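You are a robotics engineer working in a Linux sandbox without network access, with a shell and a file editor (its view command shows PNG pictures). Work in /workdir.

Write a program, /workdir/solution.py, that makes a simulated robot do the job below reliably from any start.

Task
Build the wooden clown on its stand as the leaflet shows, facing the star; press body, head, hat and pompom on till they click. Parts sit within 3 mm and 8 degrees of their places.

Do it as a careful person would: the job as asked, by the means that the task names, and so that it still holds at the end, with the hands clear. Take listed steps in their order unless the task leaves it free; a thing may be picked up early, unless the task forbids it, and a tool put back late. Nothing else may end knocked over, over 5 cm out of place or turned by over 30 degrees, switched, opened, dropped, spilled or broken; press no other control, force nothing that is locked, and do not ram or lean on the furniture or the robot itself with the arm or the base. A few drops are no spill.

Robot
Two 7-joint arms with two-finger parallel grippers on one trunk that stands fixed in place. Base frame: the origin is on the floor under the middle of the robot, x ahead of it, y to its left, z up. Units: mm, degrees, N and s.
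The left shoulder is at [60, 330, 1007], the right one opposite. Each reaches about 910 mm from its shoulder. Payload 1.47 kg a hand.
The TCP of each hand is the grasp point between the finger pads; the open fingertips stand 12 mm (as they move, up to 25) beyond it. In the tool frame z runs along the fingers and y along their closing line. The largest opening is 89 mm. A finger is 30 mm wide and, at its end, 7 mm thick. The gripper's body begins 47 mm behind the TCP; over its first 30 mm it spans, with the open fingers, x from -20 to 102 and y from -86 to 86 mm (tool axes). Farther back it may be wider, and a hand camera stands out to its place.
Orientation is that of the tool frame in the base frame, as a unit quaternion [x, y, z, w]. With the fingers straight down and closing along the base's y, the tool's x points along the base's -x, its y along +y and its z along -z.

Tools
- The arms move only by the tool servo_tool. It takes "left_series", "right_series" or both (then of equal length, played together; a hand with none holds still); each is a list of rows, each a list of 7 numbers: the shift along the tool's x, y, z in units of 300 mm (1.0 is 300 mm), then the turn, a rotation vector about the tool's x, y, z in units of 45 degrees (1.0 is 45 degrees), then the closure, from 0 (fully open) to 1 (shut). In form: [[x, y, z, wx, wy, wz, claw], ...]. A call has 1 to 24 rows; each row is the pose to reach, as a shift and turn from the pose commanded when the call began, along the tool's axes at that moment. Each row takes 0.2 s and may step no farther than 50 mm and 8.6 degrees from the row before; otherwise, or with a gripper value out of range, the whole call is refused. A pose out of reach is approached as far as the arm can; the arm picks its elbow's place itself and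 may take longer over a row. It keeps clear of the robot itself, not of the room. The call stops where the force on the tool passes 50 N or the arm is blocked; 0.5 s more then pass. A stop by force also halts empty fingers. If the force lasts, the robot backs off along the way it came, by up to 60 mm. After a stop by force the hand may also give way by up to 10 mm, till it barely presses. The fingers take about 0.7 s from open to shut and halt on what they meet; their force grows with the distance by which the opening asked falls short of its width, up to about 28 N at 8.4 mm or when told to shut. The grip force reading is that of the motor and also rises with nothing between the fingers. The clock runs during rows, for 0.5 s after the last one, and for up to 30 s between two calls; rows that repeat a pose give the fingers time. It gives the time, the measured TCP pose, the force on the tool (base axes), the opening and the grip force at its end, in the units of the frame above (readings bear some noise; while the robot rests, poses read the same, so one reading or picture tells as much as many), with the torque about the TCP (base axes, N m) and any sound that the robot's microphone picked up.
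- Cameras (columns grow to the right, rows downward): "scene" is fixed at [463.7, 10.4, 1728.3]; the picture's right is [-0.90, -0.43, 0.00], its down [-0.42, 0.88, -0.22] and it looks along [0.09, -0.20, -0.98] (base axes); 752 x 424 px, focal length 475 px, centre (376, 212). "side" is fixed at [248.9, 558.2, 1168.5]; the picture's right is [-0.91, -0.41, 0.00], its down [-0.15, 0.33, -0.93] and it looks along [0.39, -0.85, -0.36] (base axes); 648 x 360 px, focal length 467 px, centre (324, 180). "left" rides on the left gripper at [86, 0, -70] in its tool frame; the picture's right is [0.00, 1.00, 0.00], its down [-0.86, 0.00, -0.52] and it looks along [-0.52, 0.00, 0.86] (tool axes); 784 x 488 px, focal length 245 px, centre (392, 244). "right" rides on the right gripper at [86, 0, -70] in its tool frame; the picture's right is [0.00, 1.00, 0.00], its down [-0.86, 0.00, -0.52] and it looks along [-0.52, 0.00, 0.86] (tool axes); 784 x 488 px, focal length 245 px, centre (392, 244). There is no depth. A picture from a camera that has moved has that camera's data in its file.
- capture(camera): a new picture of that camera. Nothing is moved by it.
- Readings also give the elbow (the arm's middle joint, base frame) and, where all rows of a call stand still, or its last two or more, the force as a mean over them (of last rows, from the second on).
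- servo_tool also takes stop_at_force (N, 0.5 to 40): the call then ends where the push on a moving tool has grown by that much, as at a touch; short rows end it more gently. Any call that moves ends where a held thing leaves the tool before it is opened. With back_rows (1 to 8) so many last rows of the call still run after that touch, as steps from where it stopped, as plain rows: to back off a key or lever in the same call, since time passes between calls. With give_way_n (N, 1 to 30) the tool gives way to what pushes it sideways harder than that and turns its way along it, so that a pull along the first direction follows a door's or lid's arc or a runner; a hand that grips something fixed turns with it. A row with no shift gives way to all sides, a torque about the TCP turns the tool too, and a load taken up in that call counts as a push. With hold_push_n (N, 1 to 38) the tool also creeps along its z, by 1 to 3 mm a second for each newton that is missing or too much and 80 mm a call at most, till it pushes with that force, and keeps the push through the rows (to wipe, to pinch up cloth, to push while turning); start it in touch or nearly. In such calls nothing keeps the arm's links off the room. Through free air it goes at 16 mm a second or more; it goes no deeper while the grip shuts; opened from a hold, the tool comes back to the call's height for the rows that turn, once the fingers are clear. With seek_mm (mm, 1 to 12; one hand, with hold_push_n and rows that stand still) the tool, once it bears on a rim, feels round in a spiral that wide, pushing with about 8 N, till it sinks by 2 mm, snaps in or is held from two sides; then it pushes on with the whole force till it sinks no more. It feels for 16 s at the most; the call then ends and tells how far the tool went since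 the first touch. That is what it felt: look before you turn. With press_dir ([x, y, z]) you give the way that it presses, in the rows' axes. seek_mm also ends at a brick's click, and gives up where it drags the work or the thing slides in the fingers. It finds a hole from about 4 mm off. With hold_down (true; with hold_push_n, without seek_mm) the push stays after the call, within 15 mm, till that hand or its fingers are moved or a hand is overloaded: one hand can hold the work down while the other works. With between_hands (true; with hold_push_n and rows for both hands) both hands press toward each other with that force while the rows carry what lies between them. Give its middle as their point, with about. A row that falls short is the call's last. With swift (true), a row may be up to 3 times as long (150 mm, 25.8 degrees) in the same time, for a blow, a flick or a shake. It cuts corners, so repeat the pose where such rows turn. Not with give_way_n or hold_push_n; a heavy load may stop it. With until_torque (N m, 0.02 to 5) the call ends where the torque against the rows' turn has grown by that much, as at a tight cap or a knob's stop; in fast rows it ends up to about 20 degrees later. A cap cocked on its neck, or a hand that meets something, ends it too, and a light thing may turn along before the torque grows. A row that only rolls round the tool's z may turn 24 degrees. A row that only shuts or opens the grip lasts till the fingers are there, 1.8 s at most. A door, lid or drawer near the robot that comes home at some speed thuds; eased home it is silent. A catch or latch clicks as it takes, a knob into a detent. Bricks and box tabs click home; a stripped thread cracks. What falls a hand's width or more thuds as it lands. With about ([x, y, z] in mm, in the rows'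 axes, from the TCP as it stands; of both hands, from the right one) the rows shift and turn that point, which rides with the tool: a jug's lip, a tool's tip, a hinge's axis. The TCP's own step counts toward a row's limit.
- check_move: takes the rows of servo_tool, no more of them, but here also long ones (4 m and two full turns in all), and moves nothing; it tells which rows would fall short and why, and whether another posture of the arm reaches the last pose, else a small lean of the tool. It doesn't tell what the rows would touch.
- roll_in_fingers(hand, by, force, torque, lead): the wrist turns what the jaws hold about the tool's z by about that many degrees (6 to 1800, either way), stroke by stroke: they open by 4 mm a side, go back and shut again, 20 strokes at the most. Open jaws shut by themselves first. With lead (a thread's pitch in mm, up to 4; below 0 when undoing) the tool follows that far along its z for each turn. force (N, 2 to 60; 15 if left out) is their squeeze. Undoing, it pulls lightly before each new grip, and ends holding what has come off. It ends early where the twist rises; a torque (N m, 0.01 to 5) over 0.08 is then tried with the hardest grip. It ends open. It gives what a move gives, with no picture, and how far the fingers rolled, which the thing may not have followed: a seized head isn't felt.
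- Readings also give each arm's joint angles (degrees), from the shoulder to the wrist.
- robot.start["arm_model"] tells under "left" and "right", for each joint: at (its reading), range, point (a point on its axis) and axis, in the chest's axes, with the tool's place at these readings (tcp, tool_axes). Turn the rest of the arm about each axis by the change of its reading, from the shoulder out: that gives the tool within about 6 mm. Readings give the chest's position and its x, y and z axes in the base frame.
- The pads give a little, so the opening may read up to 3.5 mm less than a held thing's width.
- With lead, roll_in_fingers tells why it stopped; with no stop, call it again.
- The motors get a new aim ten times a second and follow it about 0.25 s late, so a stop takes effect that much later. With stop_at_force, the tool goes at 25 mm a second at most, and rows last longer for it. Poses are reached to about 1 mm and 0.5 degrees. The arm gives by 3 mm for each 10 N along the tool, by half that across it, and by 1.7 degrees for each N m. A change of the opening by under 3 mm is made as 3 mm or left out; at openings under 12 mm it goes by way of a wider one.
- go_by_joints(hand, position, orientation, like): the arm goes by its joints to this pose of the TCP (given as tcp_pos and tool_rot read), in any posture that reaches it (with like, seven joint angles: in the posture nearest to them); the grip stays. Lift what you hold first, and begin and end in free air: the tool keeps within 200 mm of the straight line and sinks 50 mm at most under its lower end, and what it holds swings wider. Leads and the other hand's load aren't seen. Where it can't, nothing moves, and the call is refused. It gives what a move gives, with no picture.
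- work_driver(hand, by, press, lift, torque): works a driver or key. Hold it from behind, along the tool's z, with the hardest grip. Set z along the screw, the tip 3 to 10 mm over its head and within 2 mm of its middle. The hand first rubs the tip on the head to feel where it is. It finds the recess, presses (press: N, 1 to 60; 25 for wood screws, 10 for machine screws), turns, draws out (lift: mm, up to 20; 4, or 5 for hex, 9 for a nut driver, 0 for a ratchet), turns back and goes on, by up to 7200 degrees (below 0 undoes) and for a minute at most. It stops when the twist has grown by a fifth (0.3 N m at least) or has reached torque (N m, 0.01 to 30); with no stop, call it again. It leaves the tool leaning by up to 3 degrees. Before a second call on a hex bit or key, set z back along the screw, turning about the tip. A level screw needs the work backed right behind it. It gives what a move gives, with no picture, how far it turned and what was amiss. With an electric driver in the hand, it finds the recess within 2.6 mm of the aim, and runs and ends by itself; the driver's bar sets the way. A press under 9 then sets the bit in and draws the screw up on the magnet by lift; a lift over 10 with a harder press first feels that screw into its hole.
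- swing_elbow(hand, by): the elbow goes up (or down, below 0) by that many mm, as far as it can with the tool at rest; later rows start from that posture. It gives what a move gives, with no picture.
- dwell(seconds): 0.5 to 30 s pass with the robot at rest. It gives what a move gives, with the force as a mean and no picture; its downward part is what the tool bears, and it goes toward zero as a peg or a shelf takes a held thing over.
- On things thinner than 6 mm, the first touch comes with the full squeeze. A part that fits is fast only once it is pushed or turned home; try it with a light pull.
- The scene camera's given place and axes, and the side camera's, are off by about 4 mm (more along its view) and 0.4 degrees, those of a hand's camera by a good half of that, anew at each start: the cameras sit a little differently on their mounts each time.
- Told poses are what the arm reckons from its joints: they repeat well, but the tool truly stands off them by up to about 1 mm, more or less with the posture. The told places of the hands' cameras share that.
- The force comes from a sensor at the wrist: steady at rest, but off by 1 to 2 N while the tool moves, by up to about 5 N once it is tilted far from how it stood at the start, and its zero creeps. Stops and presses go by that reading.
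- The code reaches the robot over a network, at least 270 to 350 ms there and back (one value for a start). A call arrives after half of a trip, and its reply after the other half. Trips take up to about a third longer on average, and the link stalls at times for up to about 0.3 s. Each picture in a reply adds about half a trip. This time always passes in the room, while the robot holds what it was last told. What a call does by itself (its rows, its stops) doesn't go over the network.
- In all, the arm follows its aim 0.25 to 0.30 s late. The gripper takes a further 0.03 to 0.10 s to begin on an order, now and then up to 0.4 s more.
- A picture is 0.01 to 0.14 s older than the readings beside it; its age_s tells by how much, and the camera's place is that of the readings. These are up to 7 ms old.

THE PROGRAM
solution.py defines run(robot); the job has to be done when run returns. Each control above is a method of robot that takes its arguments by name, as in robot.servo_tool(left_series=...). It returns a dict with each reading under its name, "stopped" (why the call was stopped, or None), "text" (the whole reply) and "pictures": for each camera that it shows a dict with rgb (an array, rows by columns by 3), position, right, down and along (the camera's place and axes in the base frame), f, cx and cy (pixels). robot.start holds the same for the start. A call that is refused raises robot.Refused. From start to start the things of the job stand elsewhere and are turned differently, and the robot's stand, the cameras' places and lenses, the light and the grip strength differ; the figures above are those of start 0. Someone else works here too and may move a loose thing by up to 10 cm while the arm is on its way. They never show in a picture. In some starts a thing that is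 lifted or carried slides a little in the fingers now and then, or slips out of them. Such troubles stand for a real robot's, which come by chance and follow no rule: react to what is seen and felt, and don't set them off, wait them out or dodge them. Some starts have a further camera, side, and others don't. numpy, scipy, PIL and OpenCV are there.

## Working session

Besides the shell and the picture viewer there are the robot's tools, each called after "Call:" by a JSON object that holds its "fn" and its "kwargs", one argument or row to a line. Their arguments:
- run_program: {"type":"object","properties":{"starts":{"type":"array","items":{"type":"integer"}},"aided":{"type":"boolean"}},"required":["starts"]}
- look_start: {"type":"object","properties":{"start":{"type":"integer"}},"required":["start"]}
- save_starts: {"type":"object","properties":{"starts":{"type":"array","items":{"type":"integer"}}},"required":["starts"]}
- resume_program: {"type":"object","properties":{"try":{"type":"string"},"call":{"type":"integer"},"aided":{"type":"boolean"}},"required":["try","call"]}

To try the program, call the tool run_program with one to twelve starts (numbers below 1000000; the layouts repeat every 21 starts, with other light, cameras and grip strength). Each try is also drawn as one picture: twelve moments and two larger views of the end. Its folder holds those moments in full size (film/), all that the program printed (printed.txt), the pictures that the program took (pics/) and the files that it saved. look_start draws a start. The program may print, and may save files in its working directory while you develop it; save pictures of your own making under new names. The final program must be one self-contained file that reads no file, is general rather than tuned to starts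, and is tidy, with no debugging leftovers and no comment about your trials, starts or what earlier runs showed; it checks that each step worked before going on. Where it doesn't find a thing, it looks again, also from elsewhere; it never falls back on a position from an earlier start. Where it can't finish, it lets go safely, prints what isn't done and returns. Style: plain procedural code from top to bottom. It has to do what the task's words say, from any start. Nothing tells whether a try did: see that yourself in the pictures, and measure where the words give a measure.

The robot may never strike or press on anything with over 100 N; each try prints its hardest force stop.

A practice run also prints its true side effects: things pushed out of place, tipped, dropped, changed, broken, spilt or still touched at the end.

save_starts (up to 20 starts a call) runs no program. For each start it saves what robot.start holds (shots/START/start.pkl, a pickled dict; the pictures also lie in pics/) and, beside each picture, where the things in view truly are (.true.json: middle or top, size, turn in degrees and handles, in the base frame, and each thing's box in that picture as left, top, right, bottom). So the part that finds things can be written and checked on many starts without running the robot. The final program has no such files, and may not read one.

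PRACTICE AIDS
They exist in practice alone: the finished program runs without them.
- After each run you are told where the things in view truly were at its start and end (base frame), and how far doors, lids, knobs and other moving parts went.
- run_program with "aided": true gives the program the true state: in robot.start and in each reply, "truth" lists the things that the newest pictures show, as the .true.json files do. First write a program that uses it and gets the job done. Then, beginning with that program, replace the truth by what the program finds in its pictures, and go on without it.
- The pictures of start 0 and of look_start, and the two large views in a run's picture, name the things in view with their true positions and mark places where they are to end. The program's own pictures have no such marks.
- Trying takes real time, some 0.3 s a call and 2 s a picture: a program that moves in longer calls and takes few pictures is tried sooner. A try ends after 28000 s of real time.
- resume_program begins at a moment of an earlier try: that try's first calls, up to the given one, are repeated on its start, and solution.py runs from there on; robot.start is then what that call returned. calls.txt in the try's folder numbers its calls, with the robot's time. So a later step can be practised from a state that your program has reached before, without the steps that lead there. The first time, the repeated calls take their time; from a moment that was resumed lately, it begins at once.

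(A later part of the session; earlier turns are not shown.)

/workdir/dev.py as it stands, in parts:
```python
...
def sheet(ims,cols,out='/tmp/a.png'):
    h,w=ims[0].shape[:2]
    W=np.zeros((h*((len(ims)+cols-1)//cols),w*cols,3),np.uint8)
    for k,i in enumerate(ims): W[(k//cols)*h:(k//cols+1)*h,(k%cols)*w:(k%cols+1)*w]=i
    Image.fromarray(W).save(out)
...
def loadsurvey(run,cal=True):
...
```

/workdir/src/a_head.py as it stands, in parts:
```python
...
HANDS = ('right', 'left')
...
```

```bash
cd /workdir; cat src/d_arms.py
```

```text
# ---------------------------------------------------------------- arms

JOINT_LOW = np.array([-165, -105, -165, 30, -165, -75, -168.0])
JOINT_HIGH = np.array([165, 108, 165, 170, 165, 140, 168.0])
LINK_RADII = np.array([80, 100, 100, 92, 82, 72, 64, 62, 58, 56, 50, 46.0])


class Setback(Exception):
    """A step did not work as planned and has to be planned anew."""


def take_readings(reply):
    for hand in HANDS:
        ARMS[hand].update(
            pose=frame(reply[hand + '_tcp_pos'], Rotation.from_quat(reply[hand + '_tool_rot']).as_matrix()),
            joints=np.array(reply[hand + '_joint angles']), opening=reply[hand + '_width'],
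            force=np.array(reply[hand + '_force']))
    LINK['time'] = reply['time']
    return reply


def load_arms(start):
    chest = np.array(start['chest position'])
    for hand in HANDS:
        model = start['arm_model'][hand]
        axes = unit(np.array(model['axis'], float))
        tool = Rotation.from_matrix(np.array(model['tool_axes']).T).as_matrix()
        ARMS[hand] = dict(zero=np.array(model['at']), axes=axes, pivots=np.array(model['point']) + chest,
                          skews=np.array([np.cross(np.eye(3), axis) for axis in axes]),
                          tool=frame(np.array(model['tcp']) + chest, tool),
                          claw=0.0, mount=np.eye(4), load=None)
    take_readings(start)


def forward(hand, joints):
    """Tool poses for rows of joint angles, with a point on each joint's axis and that axis."""
    arm = ARMS[hand]
    angles = np.radians(np.atleast_2d(joints) - arm['zero'])[..., None, None]
    rotation, shift = np.tile(np.eye(3), (len(angles), 1, 1)), 0
    pivots, axes = [], []
    for i, skew in enumerate(arm['skews']):
        pivots.append(rotation @ arm['pivots'][i] + shift)
        axes.append(rotation @ arm['axes'][i])
        rotation = rotation @ (np.eye(3) + np.sin(angles[:, i]) * skew + (1 - np.cos(angles[:, i])) * (skew @ skew))
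        shift = pivots[-1] - rotation @ arm['pivots'][i]
    return frame(shift, rotation) @ arm['tool'], np.stack(pivots, 1), np.stack(axes, 1)


def inverse(hand, poses, seed=None, rounds=30):
    """Joint angles for tool poses, and which are reached.  Without a seed the elbow is kept upright."""
    poses = poses.reshape(-1, 4, 4)
    joints = np.tile([0.0, 30, 0, 80, 0, 45, 0], (len(poses), 1))
    if seed is None:
        side = 1 if hand == 'right' else -1
        joints[:, 0] = side * heading(poses[:, :3, 3] - 200 * poses[:, :3, 2] - ARMS[hand]['pivots'][0])
        rest = np.swapaxes(forward(hand, joints)[0][:, :3, :3], 1, 2) @ poses[:, :3, :3]
        roll = np.arctan2(rest[:, 1, 0] - rest[:, 0, 1], rest[:, 0, 0] + rest[:, 1, 1])
        joints[:, 6] = np.clip(side * np.degrees(roll), -165, 165)
    else:
        joints[:] = seed
    for step in range(rounds):
        now, pivots, axes = forward(hand, joints)
        error = np.c_[(poses[:, :3, 3] - now[:, :3, 3]) / 250,
                      np.radians(to_vector(poses[:, :3, :3] @ np.swapaxes(now[:, :3, :3], 1, 2)))]
        columns = np.concatenate([np.cross(axes, now[:, None, :3, 3] - pivots) / 250, axes], 2)
        jacobian = np.swapaxes(columns, 1, 2)
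        early = step < rounds - 6
        pull = -np.radians(joints) * [0, 0, 0.3, 0, 0.09, 0, 0] * (early and seed is None)
        damped = jacobian @ columns + np.eye(6) * (0.01 if early else 1e-4)
        change = columns @ np.linalg.solve(damped, error[..., None] - jacobian @ pull[..., None])
        change = np.degrees(change[..., 0] + pull)
        change *= np.minimum(1, 20 / (np.abs(change).max(1, keepdims=True) + 1e-9))
        joints = np.clip(joints + change, JOINT_LOW, JOINT_HIGH)
    now = forward(hand, joints)[0]
    return joints, (length(poses[:, :3, 3] - now[:, :3, 3]) < 1) & (np.abs(poses - now)[:, :3, :3].max((1, 2)) < 0.006)


def link_balls(hand, joints):
    """Tool poses, and the centres of balls (with LINK_RADII) that cover the arm."""
    poses, pivots, _ = forward(hand, joints)
    shoulder, elbow, wrist, flange = pivots[:, 1], pivots[:, 3], pivots[:, 4], poses[:, :3, 3] - 150 * poses[:, :3, 2]
    knuckle = flange - 97 * poses[:, :3, 2]
    centres = [shoulder + (elbow - shoulder) * t for t in (0.5, 0.9)]
    centres += [elbow + (wrist - elbow) * t for t in (0, 0.2, 0.4, 0.6, 0.8, 1)]
    centres += [(wrist + knuckle) / 2, knuckle, (knuckle + flange) / 2, flange]
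    return poses, np.stack(centres, 1)


def room_gap(points):
    """How far points are from the table top, the side wall and the leaflets that lean back."""
    height = points[..., 2] - ROOM['top']
    return np.minimum(np.minimum(height, points[..., 1] - ROOM['wall']),
                      (ROOM['leaflet'] - points[..., 0]) * 0.96 + height * 0.28)


def hand_points(opening):
    opening = round(opening)
    if ('skin', opening) not in MODELS:
        pieces = hand_pieces(opening)
        MODELS['skin', opening] = np.concatenate([surface(pieces[:6], 4)[0], surface(pieces[6:], 9)[0]]
                                                 + [piece['corners'] for piece in pieces])
    return MODELS['skin', opening]


def hand_gap(poses, opening, points, reach=400):
    """How far a hand at each of these poses stays from some points."""
    gaps = np.full(len(poses), 60.0)
    pieces = hand_pieces(opening)
    for i, pose in enumerate(invert(poses)):
        local = apply(pose, points)
        local = local[(np.abs(local - (30, 0, -70)) < np.minimum(reach, (115, 115, 125))).all(1)]
        if len(local):
            gaps[i] = min(60.0, distance_to(pieces, local).min())
    return gaps


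def points_of(things, spacing=None):
    points = np.concatenate([apply(thing['pose'], MODELS[thing['kind']]['points']) for thing in things]
                            + [np.zeros((0, 3))])
    return points if spacing is None else points[thin_out(points, spacing)]


def standing_things():
    return [thing for thing in THINGS if all(thing is not ARMS[hand]['load'] for hand in HANDS)]


def arm_gaps(hand, joints, obstacles, other_joints=None):
    """How far an arm's links, short of the hand, stay from the room, some points and the other arm."""
    _, balls = link_balls(hand, joints)
    gaps = (room_gap(balls) - LINK_RADII).min(1)
    high = obstacles[obstacles[:, 2] > balls[..., 2].min() - 120]
    if len(high):
        high = high[thin_out(high, 15)]
        gaps = np.minimum(gaps, (length(balls[:, 5:, None] - high).min(2) - LINK_RADII[5:]).min(1))
    if other_joints is not None:
        others = link_balls(OTHER[hand], other_joints)[1]
        apart = length(balls[:, :, None] - others[:, None]) - LINK_RADII[:, None] - LINK_RADII
        gaps = np.minimum(gaps, apart.min((1, 2)))
    return gaps


def free_gaps(hand, joints, obstacles, other_joints=None):
    """How far an arm, its hand and its load stay from everything, the other arm included."""
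    arm, other = ARMS[hand], ARMS[OTHER[hand]]
    other_joints = other['joints'] if other_joints is None else other_joints
    other_pose, other_balls = link_balls(OTHER[hand], other_joints)
    beside = [obstacles, apply(other_pose[0], hand_points(other['opening']))]
    if other['load'] is not None:
        beside.append(apply(other_pose[0] @ other['grip'], MODELS[other['load']['kind']]['points'][::4]))
    beside = np.concatenate(beside)
    poses = forward(hand, joints)[0]
    corners = np.concatenate([piece['corners'] for piece in hand_pieces(arm['opening'])])
    gaps = np.minimum(arm_gaps(hand, joints, beside, other_joints), hand_gap(poses, arm['opening'], beside))
    if arm['load'] is not None:
        hull = apply(arm['grip'], MODELS[arm['load']['kind']]['hull'])
        hull = hull[thin_out(hull, 8)]
        corners = np.concatenate([corners, hull])
        around = block(HOLE, *[np.r_[np.c_[hull.min(0), hull.max(0)][:2].ravel(), z]
                               for z in (hull[:, 2].min(), hull[:, 2].max())])
        gaps = np.minimum(gaps, [distance_to([around], apply(pose, beside)).min() for pose in invert(poses)])
    corners = apply(poses, corners)
    gaps = np.minimum(gaps, (length(corners[:, :, None] - other_balls[0]) - LINK_RADII).min((1, 2)))
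    return np.minimum(gaps, room_gap(corners).min(1))


def all_obstacles():
    return np.concatenate([points_of(standing_things(), 6), ROOM['clutter']])


def leg_is_free(hand, start, end, obstacles):
    """Whether the straight way between two postures keeps clear, and keeps a load over the table."""
    way = np.linspace(start, end, int(np.abs(end - start).max() / 4) + 3)
    gaps = free_gaps(hand, way, obstacles)
    from_ends = np.minimum(np.abs(way - start).max(1), np.abs(way - end).max(1))
    needed = np.minimum(20, min(gaps[0], gaps[-1]) - 4 + 0.2 * from_ends)
    reach = forward(hand, way)[0][:, 0, 3]
    over = ARMS[hand]['load'] is None or reach.min() > min(ROOM['front'] + 30, reach[0], reach[-1]) - 15
    return over and (gaps >= needed).all()


def route(hand, goal):
    """Postures that lead the arm freely to a goal: straight, else raised, else by a detour."""
    start, obstacles = ARMS[hand]['joints'], all_obstacles()
    if leg_is_free(hand, start, goal, obstacles):
        return [goal]
    ends = np.array([start, goal])
    poses = forward(hand, ends)[0]
    back = unit(ARMS[hand]['pivots'][0] - poses[:, :3, 3]) * [1, 1, 0]
    outs = [[start], [goal]]
    for rise, draw in ((40, 0), (90, 0), (40, 50), (150, 30), (90, 90)):
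        raised, reached = inverse(hand, shifted(poses, rise * UP + draw * back), ends, 14)
        for end in (0, 1):
            if reached[end] and leg_is_free(hand, ends[end], raised[end], obstacles):
                outs[end].append(raised[end])
        if leg_is_free(hand, outs[0][-1], outs[1][-1], obstacles):
            return [outs[0][-1]] * (len(outs[0]) > 1) + [outs[1][-1]] * (len(outs[1]) > 1) + [goal]
    for attempt in range(150):
        first, last = (RNG.integers(len(out)) for out in outs)
        a, b = outs[0][first], outs[1][last]
        stray = RNG.normal(0, 0.6 + attempt / 80, 7) * [14, 12, 14, 12, 20, 20, 20]
        middle = np.clip(a + (b - a) * RNG.uniform(0.2, 0.8) + stray, JOINT_LOW, JOINT_HIGH)
        if (free_gaps(hand, middle[None], obstacles)[0] > 30
                and leg_is_free(hand, a, middle, obstacles) and leg_is_free(hand, middle, b, obstacles)):
            return [a] * int(first > 0) + [middle] + [b] * int(last > 0) + [goal]
    raise Setback('no free way for the %s arm' % hand)


def hop_size(hand, start, end):
    """The share of a leg that go_by_joints can take at once, with the tool near its straight line."""
    share = min(1.0, 100 / (np.abs(end - start).max() + 1e-6))
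    while share > 0.1:
        spots = forward(hand, np.linspace(start, start + share * (end - start), 12))[0][:, :3, 3]
        if (length(spots - np.linspace(spots[0], spots[-1], 12)).max() < 110
                and spots[:, 2].min() > spots[[0, -1], 2].min() - 25):
            break
        share *= 0.7
    return share


def travel(hand, goal):
    """Takes an arm to a posture through free air."""
    arm, caution = ARMS[hand], 1.0
    way = route(hand, goal)
    for _ in range(40):
        share = hop_size(hand, arm['joints'], way[0]) * caution
        share = 1 / np.ceil(1 / share - 1e-6)
        posture = arm['joints'] + share * (way[0] - arm['joints'])
        pose = forward(hand, posture)[0][0]
        try:
            reply = take_readings(LINK['robot'].go_by_joints(
                hand=hand, position=pose[:3, 3].tolist(), like=posture.tolist(),
                orientation=Rotation.from_matrix(pose[:3, :3]).as_quat().tolist()))
        except LINK['robot'].Refused as refusal:
            log('refused', hand, arm['joints'], posture, refusal)  # DEV
            caution /= 2
            if caution < 0.1:
                raise Setback('the %s arm finds no way: %s' % (hand, refusal))
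            continue
        log('hop', hand, pose[:3, 3], 'q', posture.round(), 'dq', (arm['joints'] - posture).round(), reply['stopped'])  # DEV
        if reply['stopped'] or length(arm['pose'][:3, 3] - pose[:3, 3]) > 15:
            log(reply['text'])  # DEV
            raise Setback('the %s arm was stopped on its way' % hand)
        carry_load(hand)
        if np.abs(arm['joints'] - posture).max() > 40:
            way = route(hand, goal)
        elif share == 1:
            way, caution = way[1:], 1.0
            if not way:
                return
    raise Setback('the %s arm does not arrive' % hand)


def carry_load(hand):
    arm = ARMS[hand]
    if arm['load'] is not None:
        arm['load']['pose'] = arm['pose'] @ arm['grip']


def glide(hand, goals, stride=25.0, rest=0, **options):
    """Moves the tool along straight lines through some poses, by at most stride mm a row."""
    arm = ARMS[hand]
    here, way = arm['pose'], []
    for goal in goals:
        shift, swing = goal[:3, 3] - here[:3, 3], to_vector(goal[:3, :3] @ here[:3, :3].T)
        count = int(max(1, np.ceil(length(shift) / stride), np.ceil(length(swing) / 5)))
        shares = np.arange(1, count + 1)[:, None] / count
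        way += list(frame(here[:3, 3] + shares * shift, from_vector(shares * swing) @ here[:3, :3]))
        here = goal
    way += [here] * rest
    here = arm['pose']
    while way:
        steps = invert(here) @ np.array(way[:24])
        rows = np.c_[steps[:, :3, 3] / 300, to_vector(steps[:, :3, :3]) / 45, np.full(len(steps), arm['claw'])]
        reply = take_readings(LINK['robot'].servo_tool(**{hand + '_series': rows.tolist()}, **options))
        here, way = way[:24][-1], way[24:]
        carry_load(hand)
        log('glide', hand, arm['pose'][:3, 3], 'err', arm['pose'][:3, 3] - here[:3, 3], 'F', arm['force'], 'w', arm['opening'], reply['stopped'], remarks(reply))  # DEV
        if reply['stopped']:
            break
    return reply


def set_opening(hand, opening):
    """Moves the fingers and waits for them; an opening of nothing grips with full force."""
    ARMS[hand]['claw'] = float(np.clip(1 - opening / FULL_OPENING, 0, 1))
    return glide(hand, [ARMS[hand]['pose']], rest=2)


def snapshot(hand):
    """A picture from a hand's camera, with the places of both hands in it."""
    arm = ARMS[hand]
    shot = LINK['robot'].capture(camera=hand)
    picture = picture_from(shot['pictures'][hand])
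    arm['pose'] = picture['told'] @ invert(CAMERA_MOUNT)
    carry_load(hand)
    picture.update(hand=hand, pose=picture['told'] @ arm['mount'],
                   hands=[(hand_pieces(ARMS[h]['opening'])[:10 if h == hand else None], ARMS[h]['pose']) for h in HANDS])
    if 'table' in arm:
        develop(picture, arm['table'])
    keep(picture, shot)  # DEV
    return picture


def picture_from(shot):
    axes = Rotation.from_matrix(np.array([shot['right'], shot['down'], shot['along']]).T).as_matrix()
    pose = frame(shot['position'], axes)
    return dict(raw=shot['rgb'], told=pose, pose=pose, f=shot['f'], centre=np.array([shot['cx'], shot['cy']], float),
                hand=None, hands=[], doubt=0.4)
```

```bash
cd /workdir; cat src/e_survey.py; cat dev.py; cat x_survey.py
```

```text
# ---------------------------------------------------------------- survey

SURVEY_VIEWS = {       # TCP, azimuth, tilt and roll: varied enough to calibrate the cameras
    'right': [((560, -340, 905), 0, 25, 0), ((620, -300, 905), 0, 8, -75), ((710, -330, 905), -5, 40, 0),
              ((620, -190, 905), 5, 68, 0), ((700, -120, 905), 18, 35, 0), ((580, -170, 905), 0, 8, 75)],
    'left': [((560, 190, 905), -5, 25, 0), ((620, 150, 905), -10, 8, -75), ((710, 160, 905), -10, 40, 0),
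             ((610, 40, 905), -15, 68, 0), ((700, -10, 905), -25, 35, 0), ((570, 20, 905), -20, 8, 75)]}
PARKING = {'right': frame((500, -300, 1060), aim(5, 25)), 'left': frame((500, 320, 1060), aim(0, 25))}


def park(hand):
    goal = inverse(hand, PARKING[hand])[0][0]
    if np.abs(ARMS[hand]['joints'] - goal).max() > 15:
        travel(hand, goal)


def measure_room(pictures):
    """Finds the table's front edge, the wall at its right and the foot of the leaflets."""
    xs, ys = np.arange(400, 1000, 4.0), np.arange(-800, 200, 4.0)
    spots = np.stack(np.broadcast_arrays(xs[:, None], ys, ROOM['top']), -1)
    table = np.zeros(spots.shape[:2], np.uint8)
    for picture in pictures:
        likely, seen = colour_at(picture, spots, TABLE)
        table |= cv2.morphologyEx((seen & (likely > 0.7)).astype(np.uint8), cv2.MORPH_OPEN, np.ones((4, 4)))
    count, labels, sizes, _ = cv2.connectedComponentsWithStats(table)
    if count < 2:
        return
    table = labels == 1 + sizes[1:, cv2.CC_STAT_AREA].argmax()
    wide = np.flatnonzero(table.sum(0) > 25)
    if len(wide) < 60:
        return
    ROOM['wall'] = ys[wide[0]] - 8
    ROOM['front'] = np.median(xs[table[:, wide].argmax(0)]) - 8
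    ROOM['leaflet'] = np.percentile(xs[::-1][table[::-1, wide[25:]].argmax(0)], 20) - 6


def matched_features(pictures):
    """Rows of two picture numbers and two pixels that seem to show the same spot."""
    sift, matcher, features, rows = cv2.SIFT_create(900, contrastThreshold=0.02), cv2.BFMatcher(), [], []
    for picture in pictures:
        mask = cv2.erode(picture['clear'].astype(np.uint8), np.ones((15, 15)))
        mask[OWN_BODY_ROW - 10:] = 0
        spots, looks = sift.detectAndCompute(cv2.cvtColor(picture['raw'], cv2.COLOR_RGB2GRAY), mask)
        features.append((np.array([spot.pt for spot in spots]) + 0.25, looks))
    for i, (spots, looks) in enumerate(features):
        for j, (other_spots, other_looks) in enumerate(features[:i]):
            if min(len(spots), len(other_spots)) > 2:
                rows += [(i, j, *spots[best.queryIdx], *other_spots[best.trainIdx])
                         for best, second in matcher.knnMatch(looks, other_looks, k=2)
                         if best.distance < 0.7 * second.distance]
    return np.array(rows).reshape(-1, 6)


def calibrate_cameras(pictures):
    """Finds how the hand cameras truly sit, by making the rays to matched spots meet."""
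    rows = matched_features(pictures)
    first, second = rows[:, 0].astype(int), rows[:, 1].astype(int)
    told = np.array([picture['told'] for picture in pictures])
    which = np.array([HANDS.index(picture['hand']) for picture in pictures])
    focal, centre = (np.array([picture[key] for picture in pictures]) for key in ('f', 'centre'))
    flat_a = np.c_[(rows[:, 2:4] - centre[first]) / focal[first, None], np.ones(len(rows))]
    flat_b = np.c_[(rows[:, 4:6] - centre[second]) / focal[second, None], np.ones(len(rows))]

    def mounts(values):
        values = values[:12].reshape(2, 6)
        return frame(values[:, :3] * 2.5, from_vector(values[:, 3:] * 0.25))

    def misses(values):
        poses = shifted(told @ mounts(values)[which], values[12:].reshape(-1, 3) * 0.35)
        axes_a, axes_b = poses[first, :3, :3], poses[second, :3, :3]
        a, b = (axes_a @ flat_a[..., None])[..., 0], (axes_b @ flat_b[..., None])[..., 0]
        base = poses[second, :3, 3] - poses[first, :3, 3]
        lines = np.c_[(np.cross(b, base)[:, None] @ axes_a)[:, 0, :2], (np.cross(base, a)[:, None] @ axes_b)[:, 0, :2]]
        return focal[first] * (np.cross(a, b) * base).sum(1) / (length(lines) + 1e-9)

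    values = np.zeros(12 + 3 * len(pictures))
    for gate in (10, 2):
        near = np.abs(misses(values)) < gate
        values = least_squares(lambda v: np.r_[misses(v)[near], 0.4 * v], values, loss='cauchy',
                               f_scale=gate / 6, max_nfev=15).x
    log('calibration', near.sum(), np.median(np.abs(misses(values)[near])).round(2), *[np.r_[m[:3, 3], 10 * to_vector(m[:3, :3])] for m in mounts(values)], (values[12:] * 0.35).std().round(2))  # DEV
    for hand, mount in zip(HANDS, mounts(values)):
        ARMS[hand]['mount'] = mount
    for picture, slip in zip(pictures, values[12:].reshape(-1, 3) * 0.35):
        picture['pose'] = shifted(picture['told'] @ ARMS[picture['hand']]['mount'], slip)


def survey(start):
    """Looks the table over with both hands; calibrates their cameras and measures the room."""
    unknown = np.mgrid[490:850:25, -600:400:25, 860:861].reshape(3, -1).T
    ROOM.update(top=740.0, front=490.0, wall=-480.0, leaflet=845.0, clutter=unknown)
    scene = picture_from(start['pictures']['scene'])
    develop(scene, table_colour([scene]))
    measure_room([scene])
    log('room', [float(ROOM[k]) for k in ('front', 'wall', 'leaflet')])  # DEV
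    pictures = []
    for hand in HANDS[::-1]:
        park(hand)
    for hand in HANDS:
        for position, azimuth, tilt, roll in SURVEY_VIEWS[hand]:
            position = np.maximum(position, (0, ROOM['wall'] + 175, 0))
            joints, reached = inverse(hand, frame(position, aim(azimuth, tilt, roll)))
            if reached[0] and free_gaps(hand, joints, ROOM['clutter'])[0] > 10:
                travel(hand, joints[0])
                take_readings(LINK['robot'].dwell(seconds=0.5))
                pictures.append(snapshot(hand))
            else: log('skipped view', hand, position, reached, joints, free_gaps(hand, joints, ROOM['clutter']))  # DEV
        park(hand)
        ARMS[hand]['table'] = table_colour([picture for picture in pictures if picture['hand'] == hand])
    for picture in pictures:
        develop(picture, ARMS[picture['hand']]['table'])
    calibrate_cameras(pictures)
    measure_room(pictures)
    log('room', [float(ROOM[k]) for k in ('front', 'wall', 'leaflet')])  # DEV
    return pictures
import sys,glob,json,pickle,time,os
for m in sorted(glob.glob('/workdir/src/*.py')): exec(compile(open(m).read(),m,'exec'))
from PIL import Image
DEV['out']=sys.stdout
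np.set_printoptions(precision=2,suppress=True,linewidth=220)
KIND={'doll stand':'stand','clown shoe':'shoe','ankle frill':'frill','striped leg bead':'bead','clown body':'body','clown arm':'arm','neck ruff':'ruff','clown head':'head','yarn hair ring':'hair','clown hat':'hat','pompom':'pompom','wooden balloon':'balloon'}
build_models(); build_colour_table(); ROOM['top']=740.
def sheet(ims,cols,out='/tmp/a.png'):
    h,w=ims[0].shape[:2]
    W=np.zeros((h*((len(ims)+cols-1)//cols),w*cols,3),np.uint8)
    for k,i in enumerate(ims): W[(k//cols)*h:(k//cols+1)*h,(k%cols)*w:(k%cols+1)*w]=i
    Image.fromarray(W).save(out)
def show(pic,things,around=(),half=None,size=360,ctr=None,label=''):
    P=centre_of(things[0]) if ctr is None else ctr
    half=half or MODELS[things[0]['kind']]['radius']*1.25+3
    uv,d=project(pic,P); r=half*pic['f']/d; k=size/2/r
    A=np.array([[1/k,0,uv[0]-r-.5+.5/k],[0,1/k,uv[1]-r-.5+.5/k]])
    im=np.clip(cv2.warpAffine(pic['rgb']*[1.05,1.15,1.2],A,(size,size),flags=cv2.INTER_CUBIC|cv2.WARP_INVERSE_MAP),0,255).astype(np.uint8)
    for t in things:
        line=outline(pic,MODELS[t['kind']]['pieces'],t['pose'],bodies_in(pic,[o for o in [*things,*around] if o is not t]))
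        if line is None: continue
        off,fitn=find_edges(pic,line,2)
        for p,n,o,f in zip(line['pixels'],line['normals'],off,fitn):
            a=(p-uv+r)*k; b=(p+n*o-uv+r)*k
            cv2.circle(im,(int(a[0]),int(a[1])),1,(255,0,255),-1)
            if f>0.12: cv2.line(im,(int(a[0]),int(a[1])),(int(b[0]),int(b[1])),(0,255,0),1)
    if label: cv2.putText(im,label,(3,14),0,0.45,(0,0,0),3); cv2.putText(im,label,(3,14),0,0.45,(255,255,255),1)
    return im
def classes(pic):
    pal=np.array([(90,120,140),(255,255,255),(20,20,20),(255,0,0),(0,60,255),(255,255,0),(200,130,60),(0,220,100)],float)
    P=MODELS['colours'][pic['index']]
    im=P@pal+(1-P.sum(2,keepdims=True))*[255,0,255]
    im[~pic['clear']]*=0.6
    return im.clip(0,255).astype(np.uint8)
def oldpic(f,h='right',corr=None,table=None):
    c=json.load(open(f.replace('.png','.json')))
    T=frame(c['position'],Rotation.from_matrix(np.array([c['right'],c['down'],c['along']]).T).as_matrix())
    hands=[]
    for k in HANDS:
        tool=T@invert(CAMERA_MOUNT) if k==h else frame(c[k+'_tcp_pos'],Rotation.from_quat(c[k+'_tool_rot']).as_matrix())
        hands.append((hand_pieces(c[k+'_width'])[:10 if k==h else 99],tool))
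    p=dict(raw=np.array(Image.open(f).convert('RGB')),pose=T if corr is None else T@corr,f=c['f'],centre=np.array([c['cx'],c['cy']],float),hand=h,hands=hands,doubt=0.4,truth=c.get('truth',[]),name=f)
    develop(p,table_colour([p]) if table is None else table)
    return p
def loadpic(f,table=None):
    s=pickle.load(open(f.replace('.png','.pkl'),'rb'))
    p=dict(raw=np.array(Image.open(f.replace('.pkl','.png')).convert('RGB')),told=s['told'],pose=s['pose'],f=s['f'],centre=s['centre'],hand=s['hand'],doubt=0.4,truth=s['truth'],name=f,state=s,
      hands=[(hand_pieces(s['arms'][h]['opening'])[:10 if h==s['hand'] else None],s['arms'][h]['pose']) for h in HANDS])
    if table is None: table=s['arms'][s['hand']]['table']
    if table is not None: develop(p,table)
    return p
def loadsurvey(run,cal=True):
    n=int(run.split('start')[-1])%21
    load_arms(pickle.load(open(f'/workdir/shots/{n%20}/start.pkl','rb')))
    ps=[loadpic(f) for f in sorted(glob.glob(f'/workdir/runs/{run}/p0*.png'))[:12]]
    ROOM.update(top=740.0, front=490.0, wall=-480.0, leaflet=845.0, clutter=np.zeros((0, 3)))
    for h in HANDS: ARMS[h]['table']=table_colour([p for p in ps if p['hand']==h])
    for p in ps: develop(p,ARMS[p['hand']]['table'])
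    if cal:
        fn=f'/workdir/runs/{run}/cal.pkl'
        if not os.path.exists(fn):
            calibrate_cameras(ps); pickle.dump(([p['pose'] for p in ps],{h:ARMS[h]['mount'] for h in HANDS}),open(fn,'wb'))
        P,M=pickle.load(open(fn,'rb'))
        for p,T in zip(ps,P): p['pose']=T
        for h in HANDS: ARMS[h]['mount']=M[h]
        measure_room(ps)
    truth={}
    for p in ps:
        for t in p['truth'] or []: truth[(t['name'],tuple(t['centre']))]=t
    return ps,[dict(t,kind=KIND[t['name']]) for t in truth.values() if t['name'] in KIND]
RUNS=['007_start2','007_start13','008_start7','008_start8','008_start10','008_start11','008_start14']
def run(robot):
    LINK['robot']=robot
    build_models(); build_colour_table(); load_arms(robot.start)
    survey(robot.start)
```

View /workdir/start0/pics/000_scene.png

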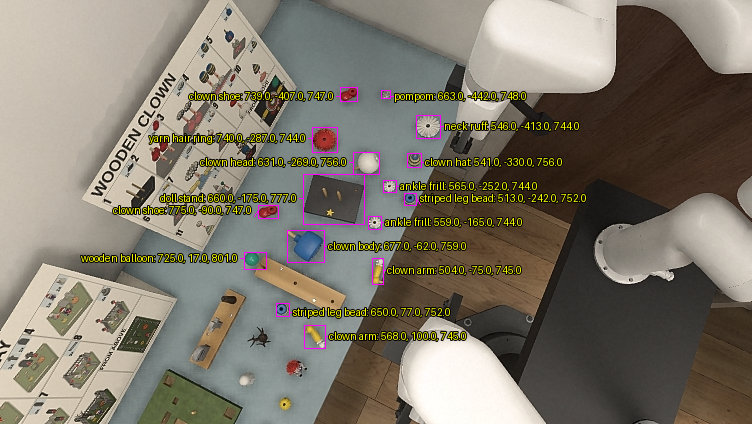

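```bash
cd /workdir; ls runs; ls runs/008_start7; python3 -c "
exec(open('/workdir/dev.py').read())
ps,tr=loadsurvey('008_start7')
sheet([cv2.resize(p['raw'],None,fx=0.62,fy=0.62,interpolation=cv2.INTER_AREA) for p in ps],4)
for t in tr: print(t)
"
```

```text
002_start0
003_start0
004_start12
005_start12
006_start12
007_start13
007_start2
008_start10
008_start11
008_start14
008_start7
008_start8
calls.txt
film
film.png
log.txt
p001.pkl
p001.png
p002.pkl
p002.png
p003.pkl
p003.png
p004.pkl
p004.png
p005.pkl
p005.png
p006.pkl
p006.png
p007.pkl
p007.png
p008.pkl
p008.png
p009.pkl
p009.png
p010.pkl
p010.png
p011.pkl
p011.png
p012.pkl
p012.png
pics
printed.txt
solution.py
[0|6] calibration 1005 0.19 [ 1.39 -0.81 -3.33 -0.25  1.57 -0.16] [-2.24  0.18  0.78  0.22  0.44 -1.13] 0.33
{'name': 'doll stand', 'centre': [631.0, -70.0, 777.0], 'size': [112.0, 84.0, 74.0], 'yaw': 158.0, 'tilt': 0, 'foot_top_z': [740.0, 814.0], 'kind': 'stand'}
{'name': 'clown shoe', 'centre': [518.0, -112.0, 747.0], 'size': [23.0, 41.0, 13.0], 'yaw': -65.0, 'tilt': 0, 'foot_top_z': [740.0, 753.0], 'kind': 'shoe'}
{'name': 'ankle frill', 'centre': [632.0, -171.0, 744.0], 'size': [26.0, 26.0, 8.0], 'yaw': -98.0, 'tilt': 0, 'foot_top_z': [740.0, 748.0], 'kind': 'frill'}
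{'name': 'striped leg bead', 'centre': [592.0, 30.0, 752.0], 'size': [26.0, 26.0, 24.0], 'yaw': -10.0, 'tilt': 0, 'foot_top_z': [740.0, 764.0], 'kind': 'bead'}
{'name': 'clown arm', 'centre': [530.0, 112.0, 745.0], 'size': [52.0, 16.0, 25.0], 'yaw': -9.0, 'tilt': 67, 'foot_top_z': [731.0, 760.0], 'kind': 'arm'}
{'name': 'clown shoe', 'centre': [768.0, -54.0, 747.0], 'size': [23.0, 41.0, 13.0], 'yaw': -170.0, 'tilt': 0, 'foot_top_z': [740.0, 753.0], 'kind': 'shoe'}
{'name': 'ankle frill', 'centre': [755.0, -305.0, 744.0], 'size': [26.0, 26.0, 8.0], 'yaw': 45.0, 'tilt': 0, 'foot_top_z': [740.0, 748.0], 'kind': 'frill'}
{'name': 'striped leg bead', 'centre': [781.0, -168.0, 752.0], 'size': [26.0, 26.0, 24.0], 'yaw': -26.0, 'tilt': 0, 'foot_top_z': [740.0, 764.0], 'kind': 'bead'}
{'name': 'clown arm', 'centre': [639.0, 124.0, 750.0], 'size': [52.0, 16.0, 25.0], 'yaw': 70.0, 'tilt': 126, 'foot_top_z': [735.0, 765.0], 'kind': 'arm'}
{'name': 'neck ruff', 'centre': [527.0, -270.0, 744.0], 'size': [53.0, 53.0, 8.0], 'yaw': -81.0, 'tilt': 0, 'foot_top_z': [740.0, 748.0], 'kind': 'ruff'}
{'name': 'yarn hair ring', 'centre': [539.0, -342.0, 744.0], 'size': [44.0, 44.0, 8.0], 'yaw': -176.0, 'tilt': 0, 'foot_top_z': [740.0, 748.0], 'kind': 'hair'}
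{'name': 'wooden balloon', 'centre': [725.0, 67.0, 801.0], 'size': [27.0, 27.0, 115.0], 'yaw': -90.0, 'tilt': 5, 'foot_top_z': [742.0, 860.0], 'kind': 'balloon'}
{'name': 'clown body', 'centre': [790.0, 21.0, 759.0], 'size': [57.0, 38.0, 76.0], 'yaw': -2.0, 'tilt': 90, 'foot_top_z': [740.0, 778.0], 'kind': 'body'}
{'name': 'clown head', 'centre': [606.0, -265.0, 756.0], 'size': [46.0, 52.0, 60.0], 'yaw': 174.0, 'tilt': 116, 'foot_top_z': [713.0, 800.0], 'kind': 'head'}
{'name': 'clown hat', 'centre': [705.0, -173.0, 756.0], 'size': [29.0, 29.0, 33.0], 'yaw': 108.0, 'tilt': 0, 'foot_top_z': [740.0, 773.0], 'kind': 'hat'}
{'name': 'pompom', 'centre': [715.0, -390.0, 748.0], 'size': [17.0, 17.0, 16.0], 'yaw': -99.0, 'tilt': 0, 'foot_top_z': [740.0, 756.0], 'kind': 'pompom'}
```

View /tmp/a.png

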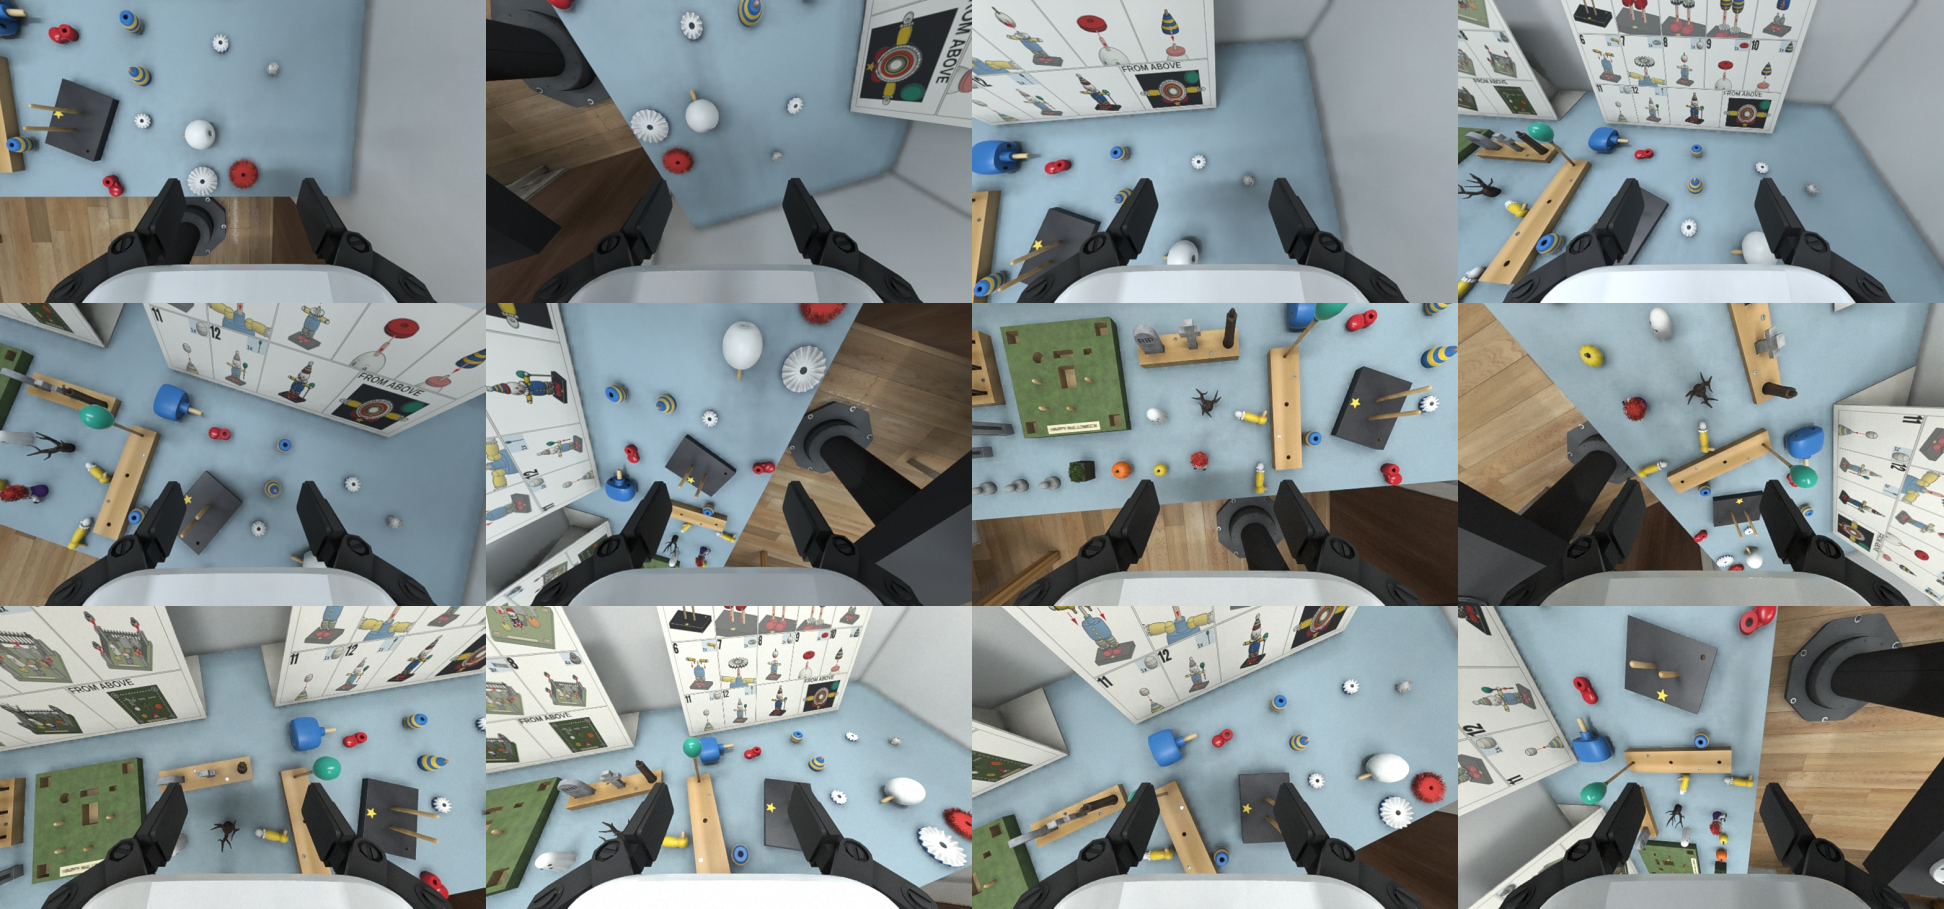

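```bash
cd /workdir; cat > /tmp/t1.py <<'EOF'
exec(open('/workdir/dev.py').read())
ims=[]
for run in ['008_start7','008_start10']:
    ps,tr=loadsurvey(run)
    for h in HANDS:
        P=[p for p in ps if p['hand']==h]
        med=np.percentile([p['rgb'] for p in P],70,axis=0)
        p=P[0]
        print(run,h,p['f'],p['state']['arms'][h]['opening'])
        if h=='right':
          for x0 in (190,470):
            crop=med[275:410,x0:x0+125]
            crop=255*(np.clip(crop,0,160)/160)**0.55
            ims.append(cv2.resize(crop.astype(np.uint8),None,fx=4,fy=4,interpolation=cv2.INTER_CUBIC))
sheet(ims,4)
EOF
python3 /tmp/t1.py
```

```text
008_start7 right 245.2 88.7
008_start7 left 245.2 88.7
[0|6] calibration 904 0.21 [ 1.62 -5.52  1.37  0.95  1.41 -6.2 ] [ 1.72 -0.69  1.49 -1.86 -0.83  1.09] 0.85
008_start10 right 245.2 88.9
008_start10 left 245.2 88.9
```

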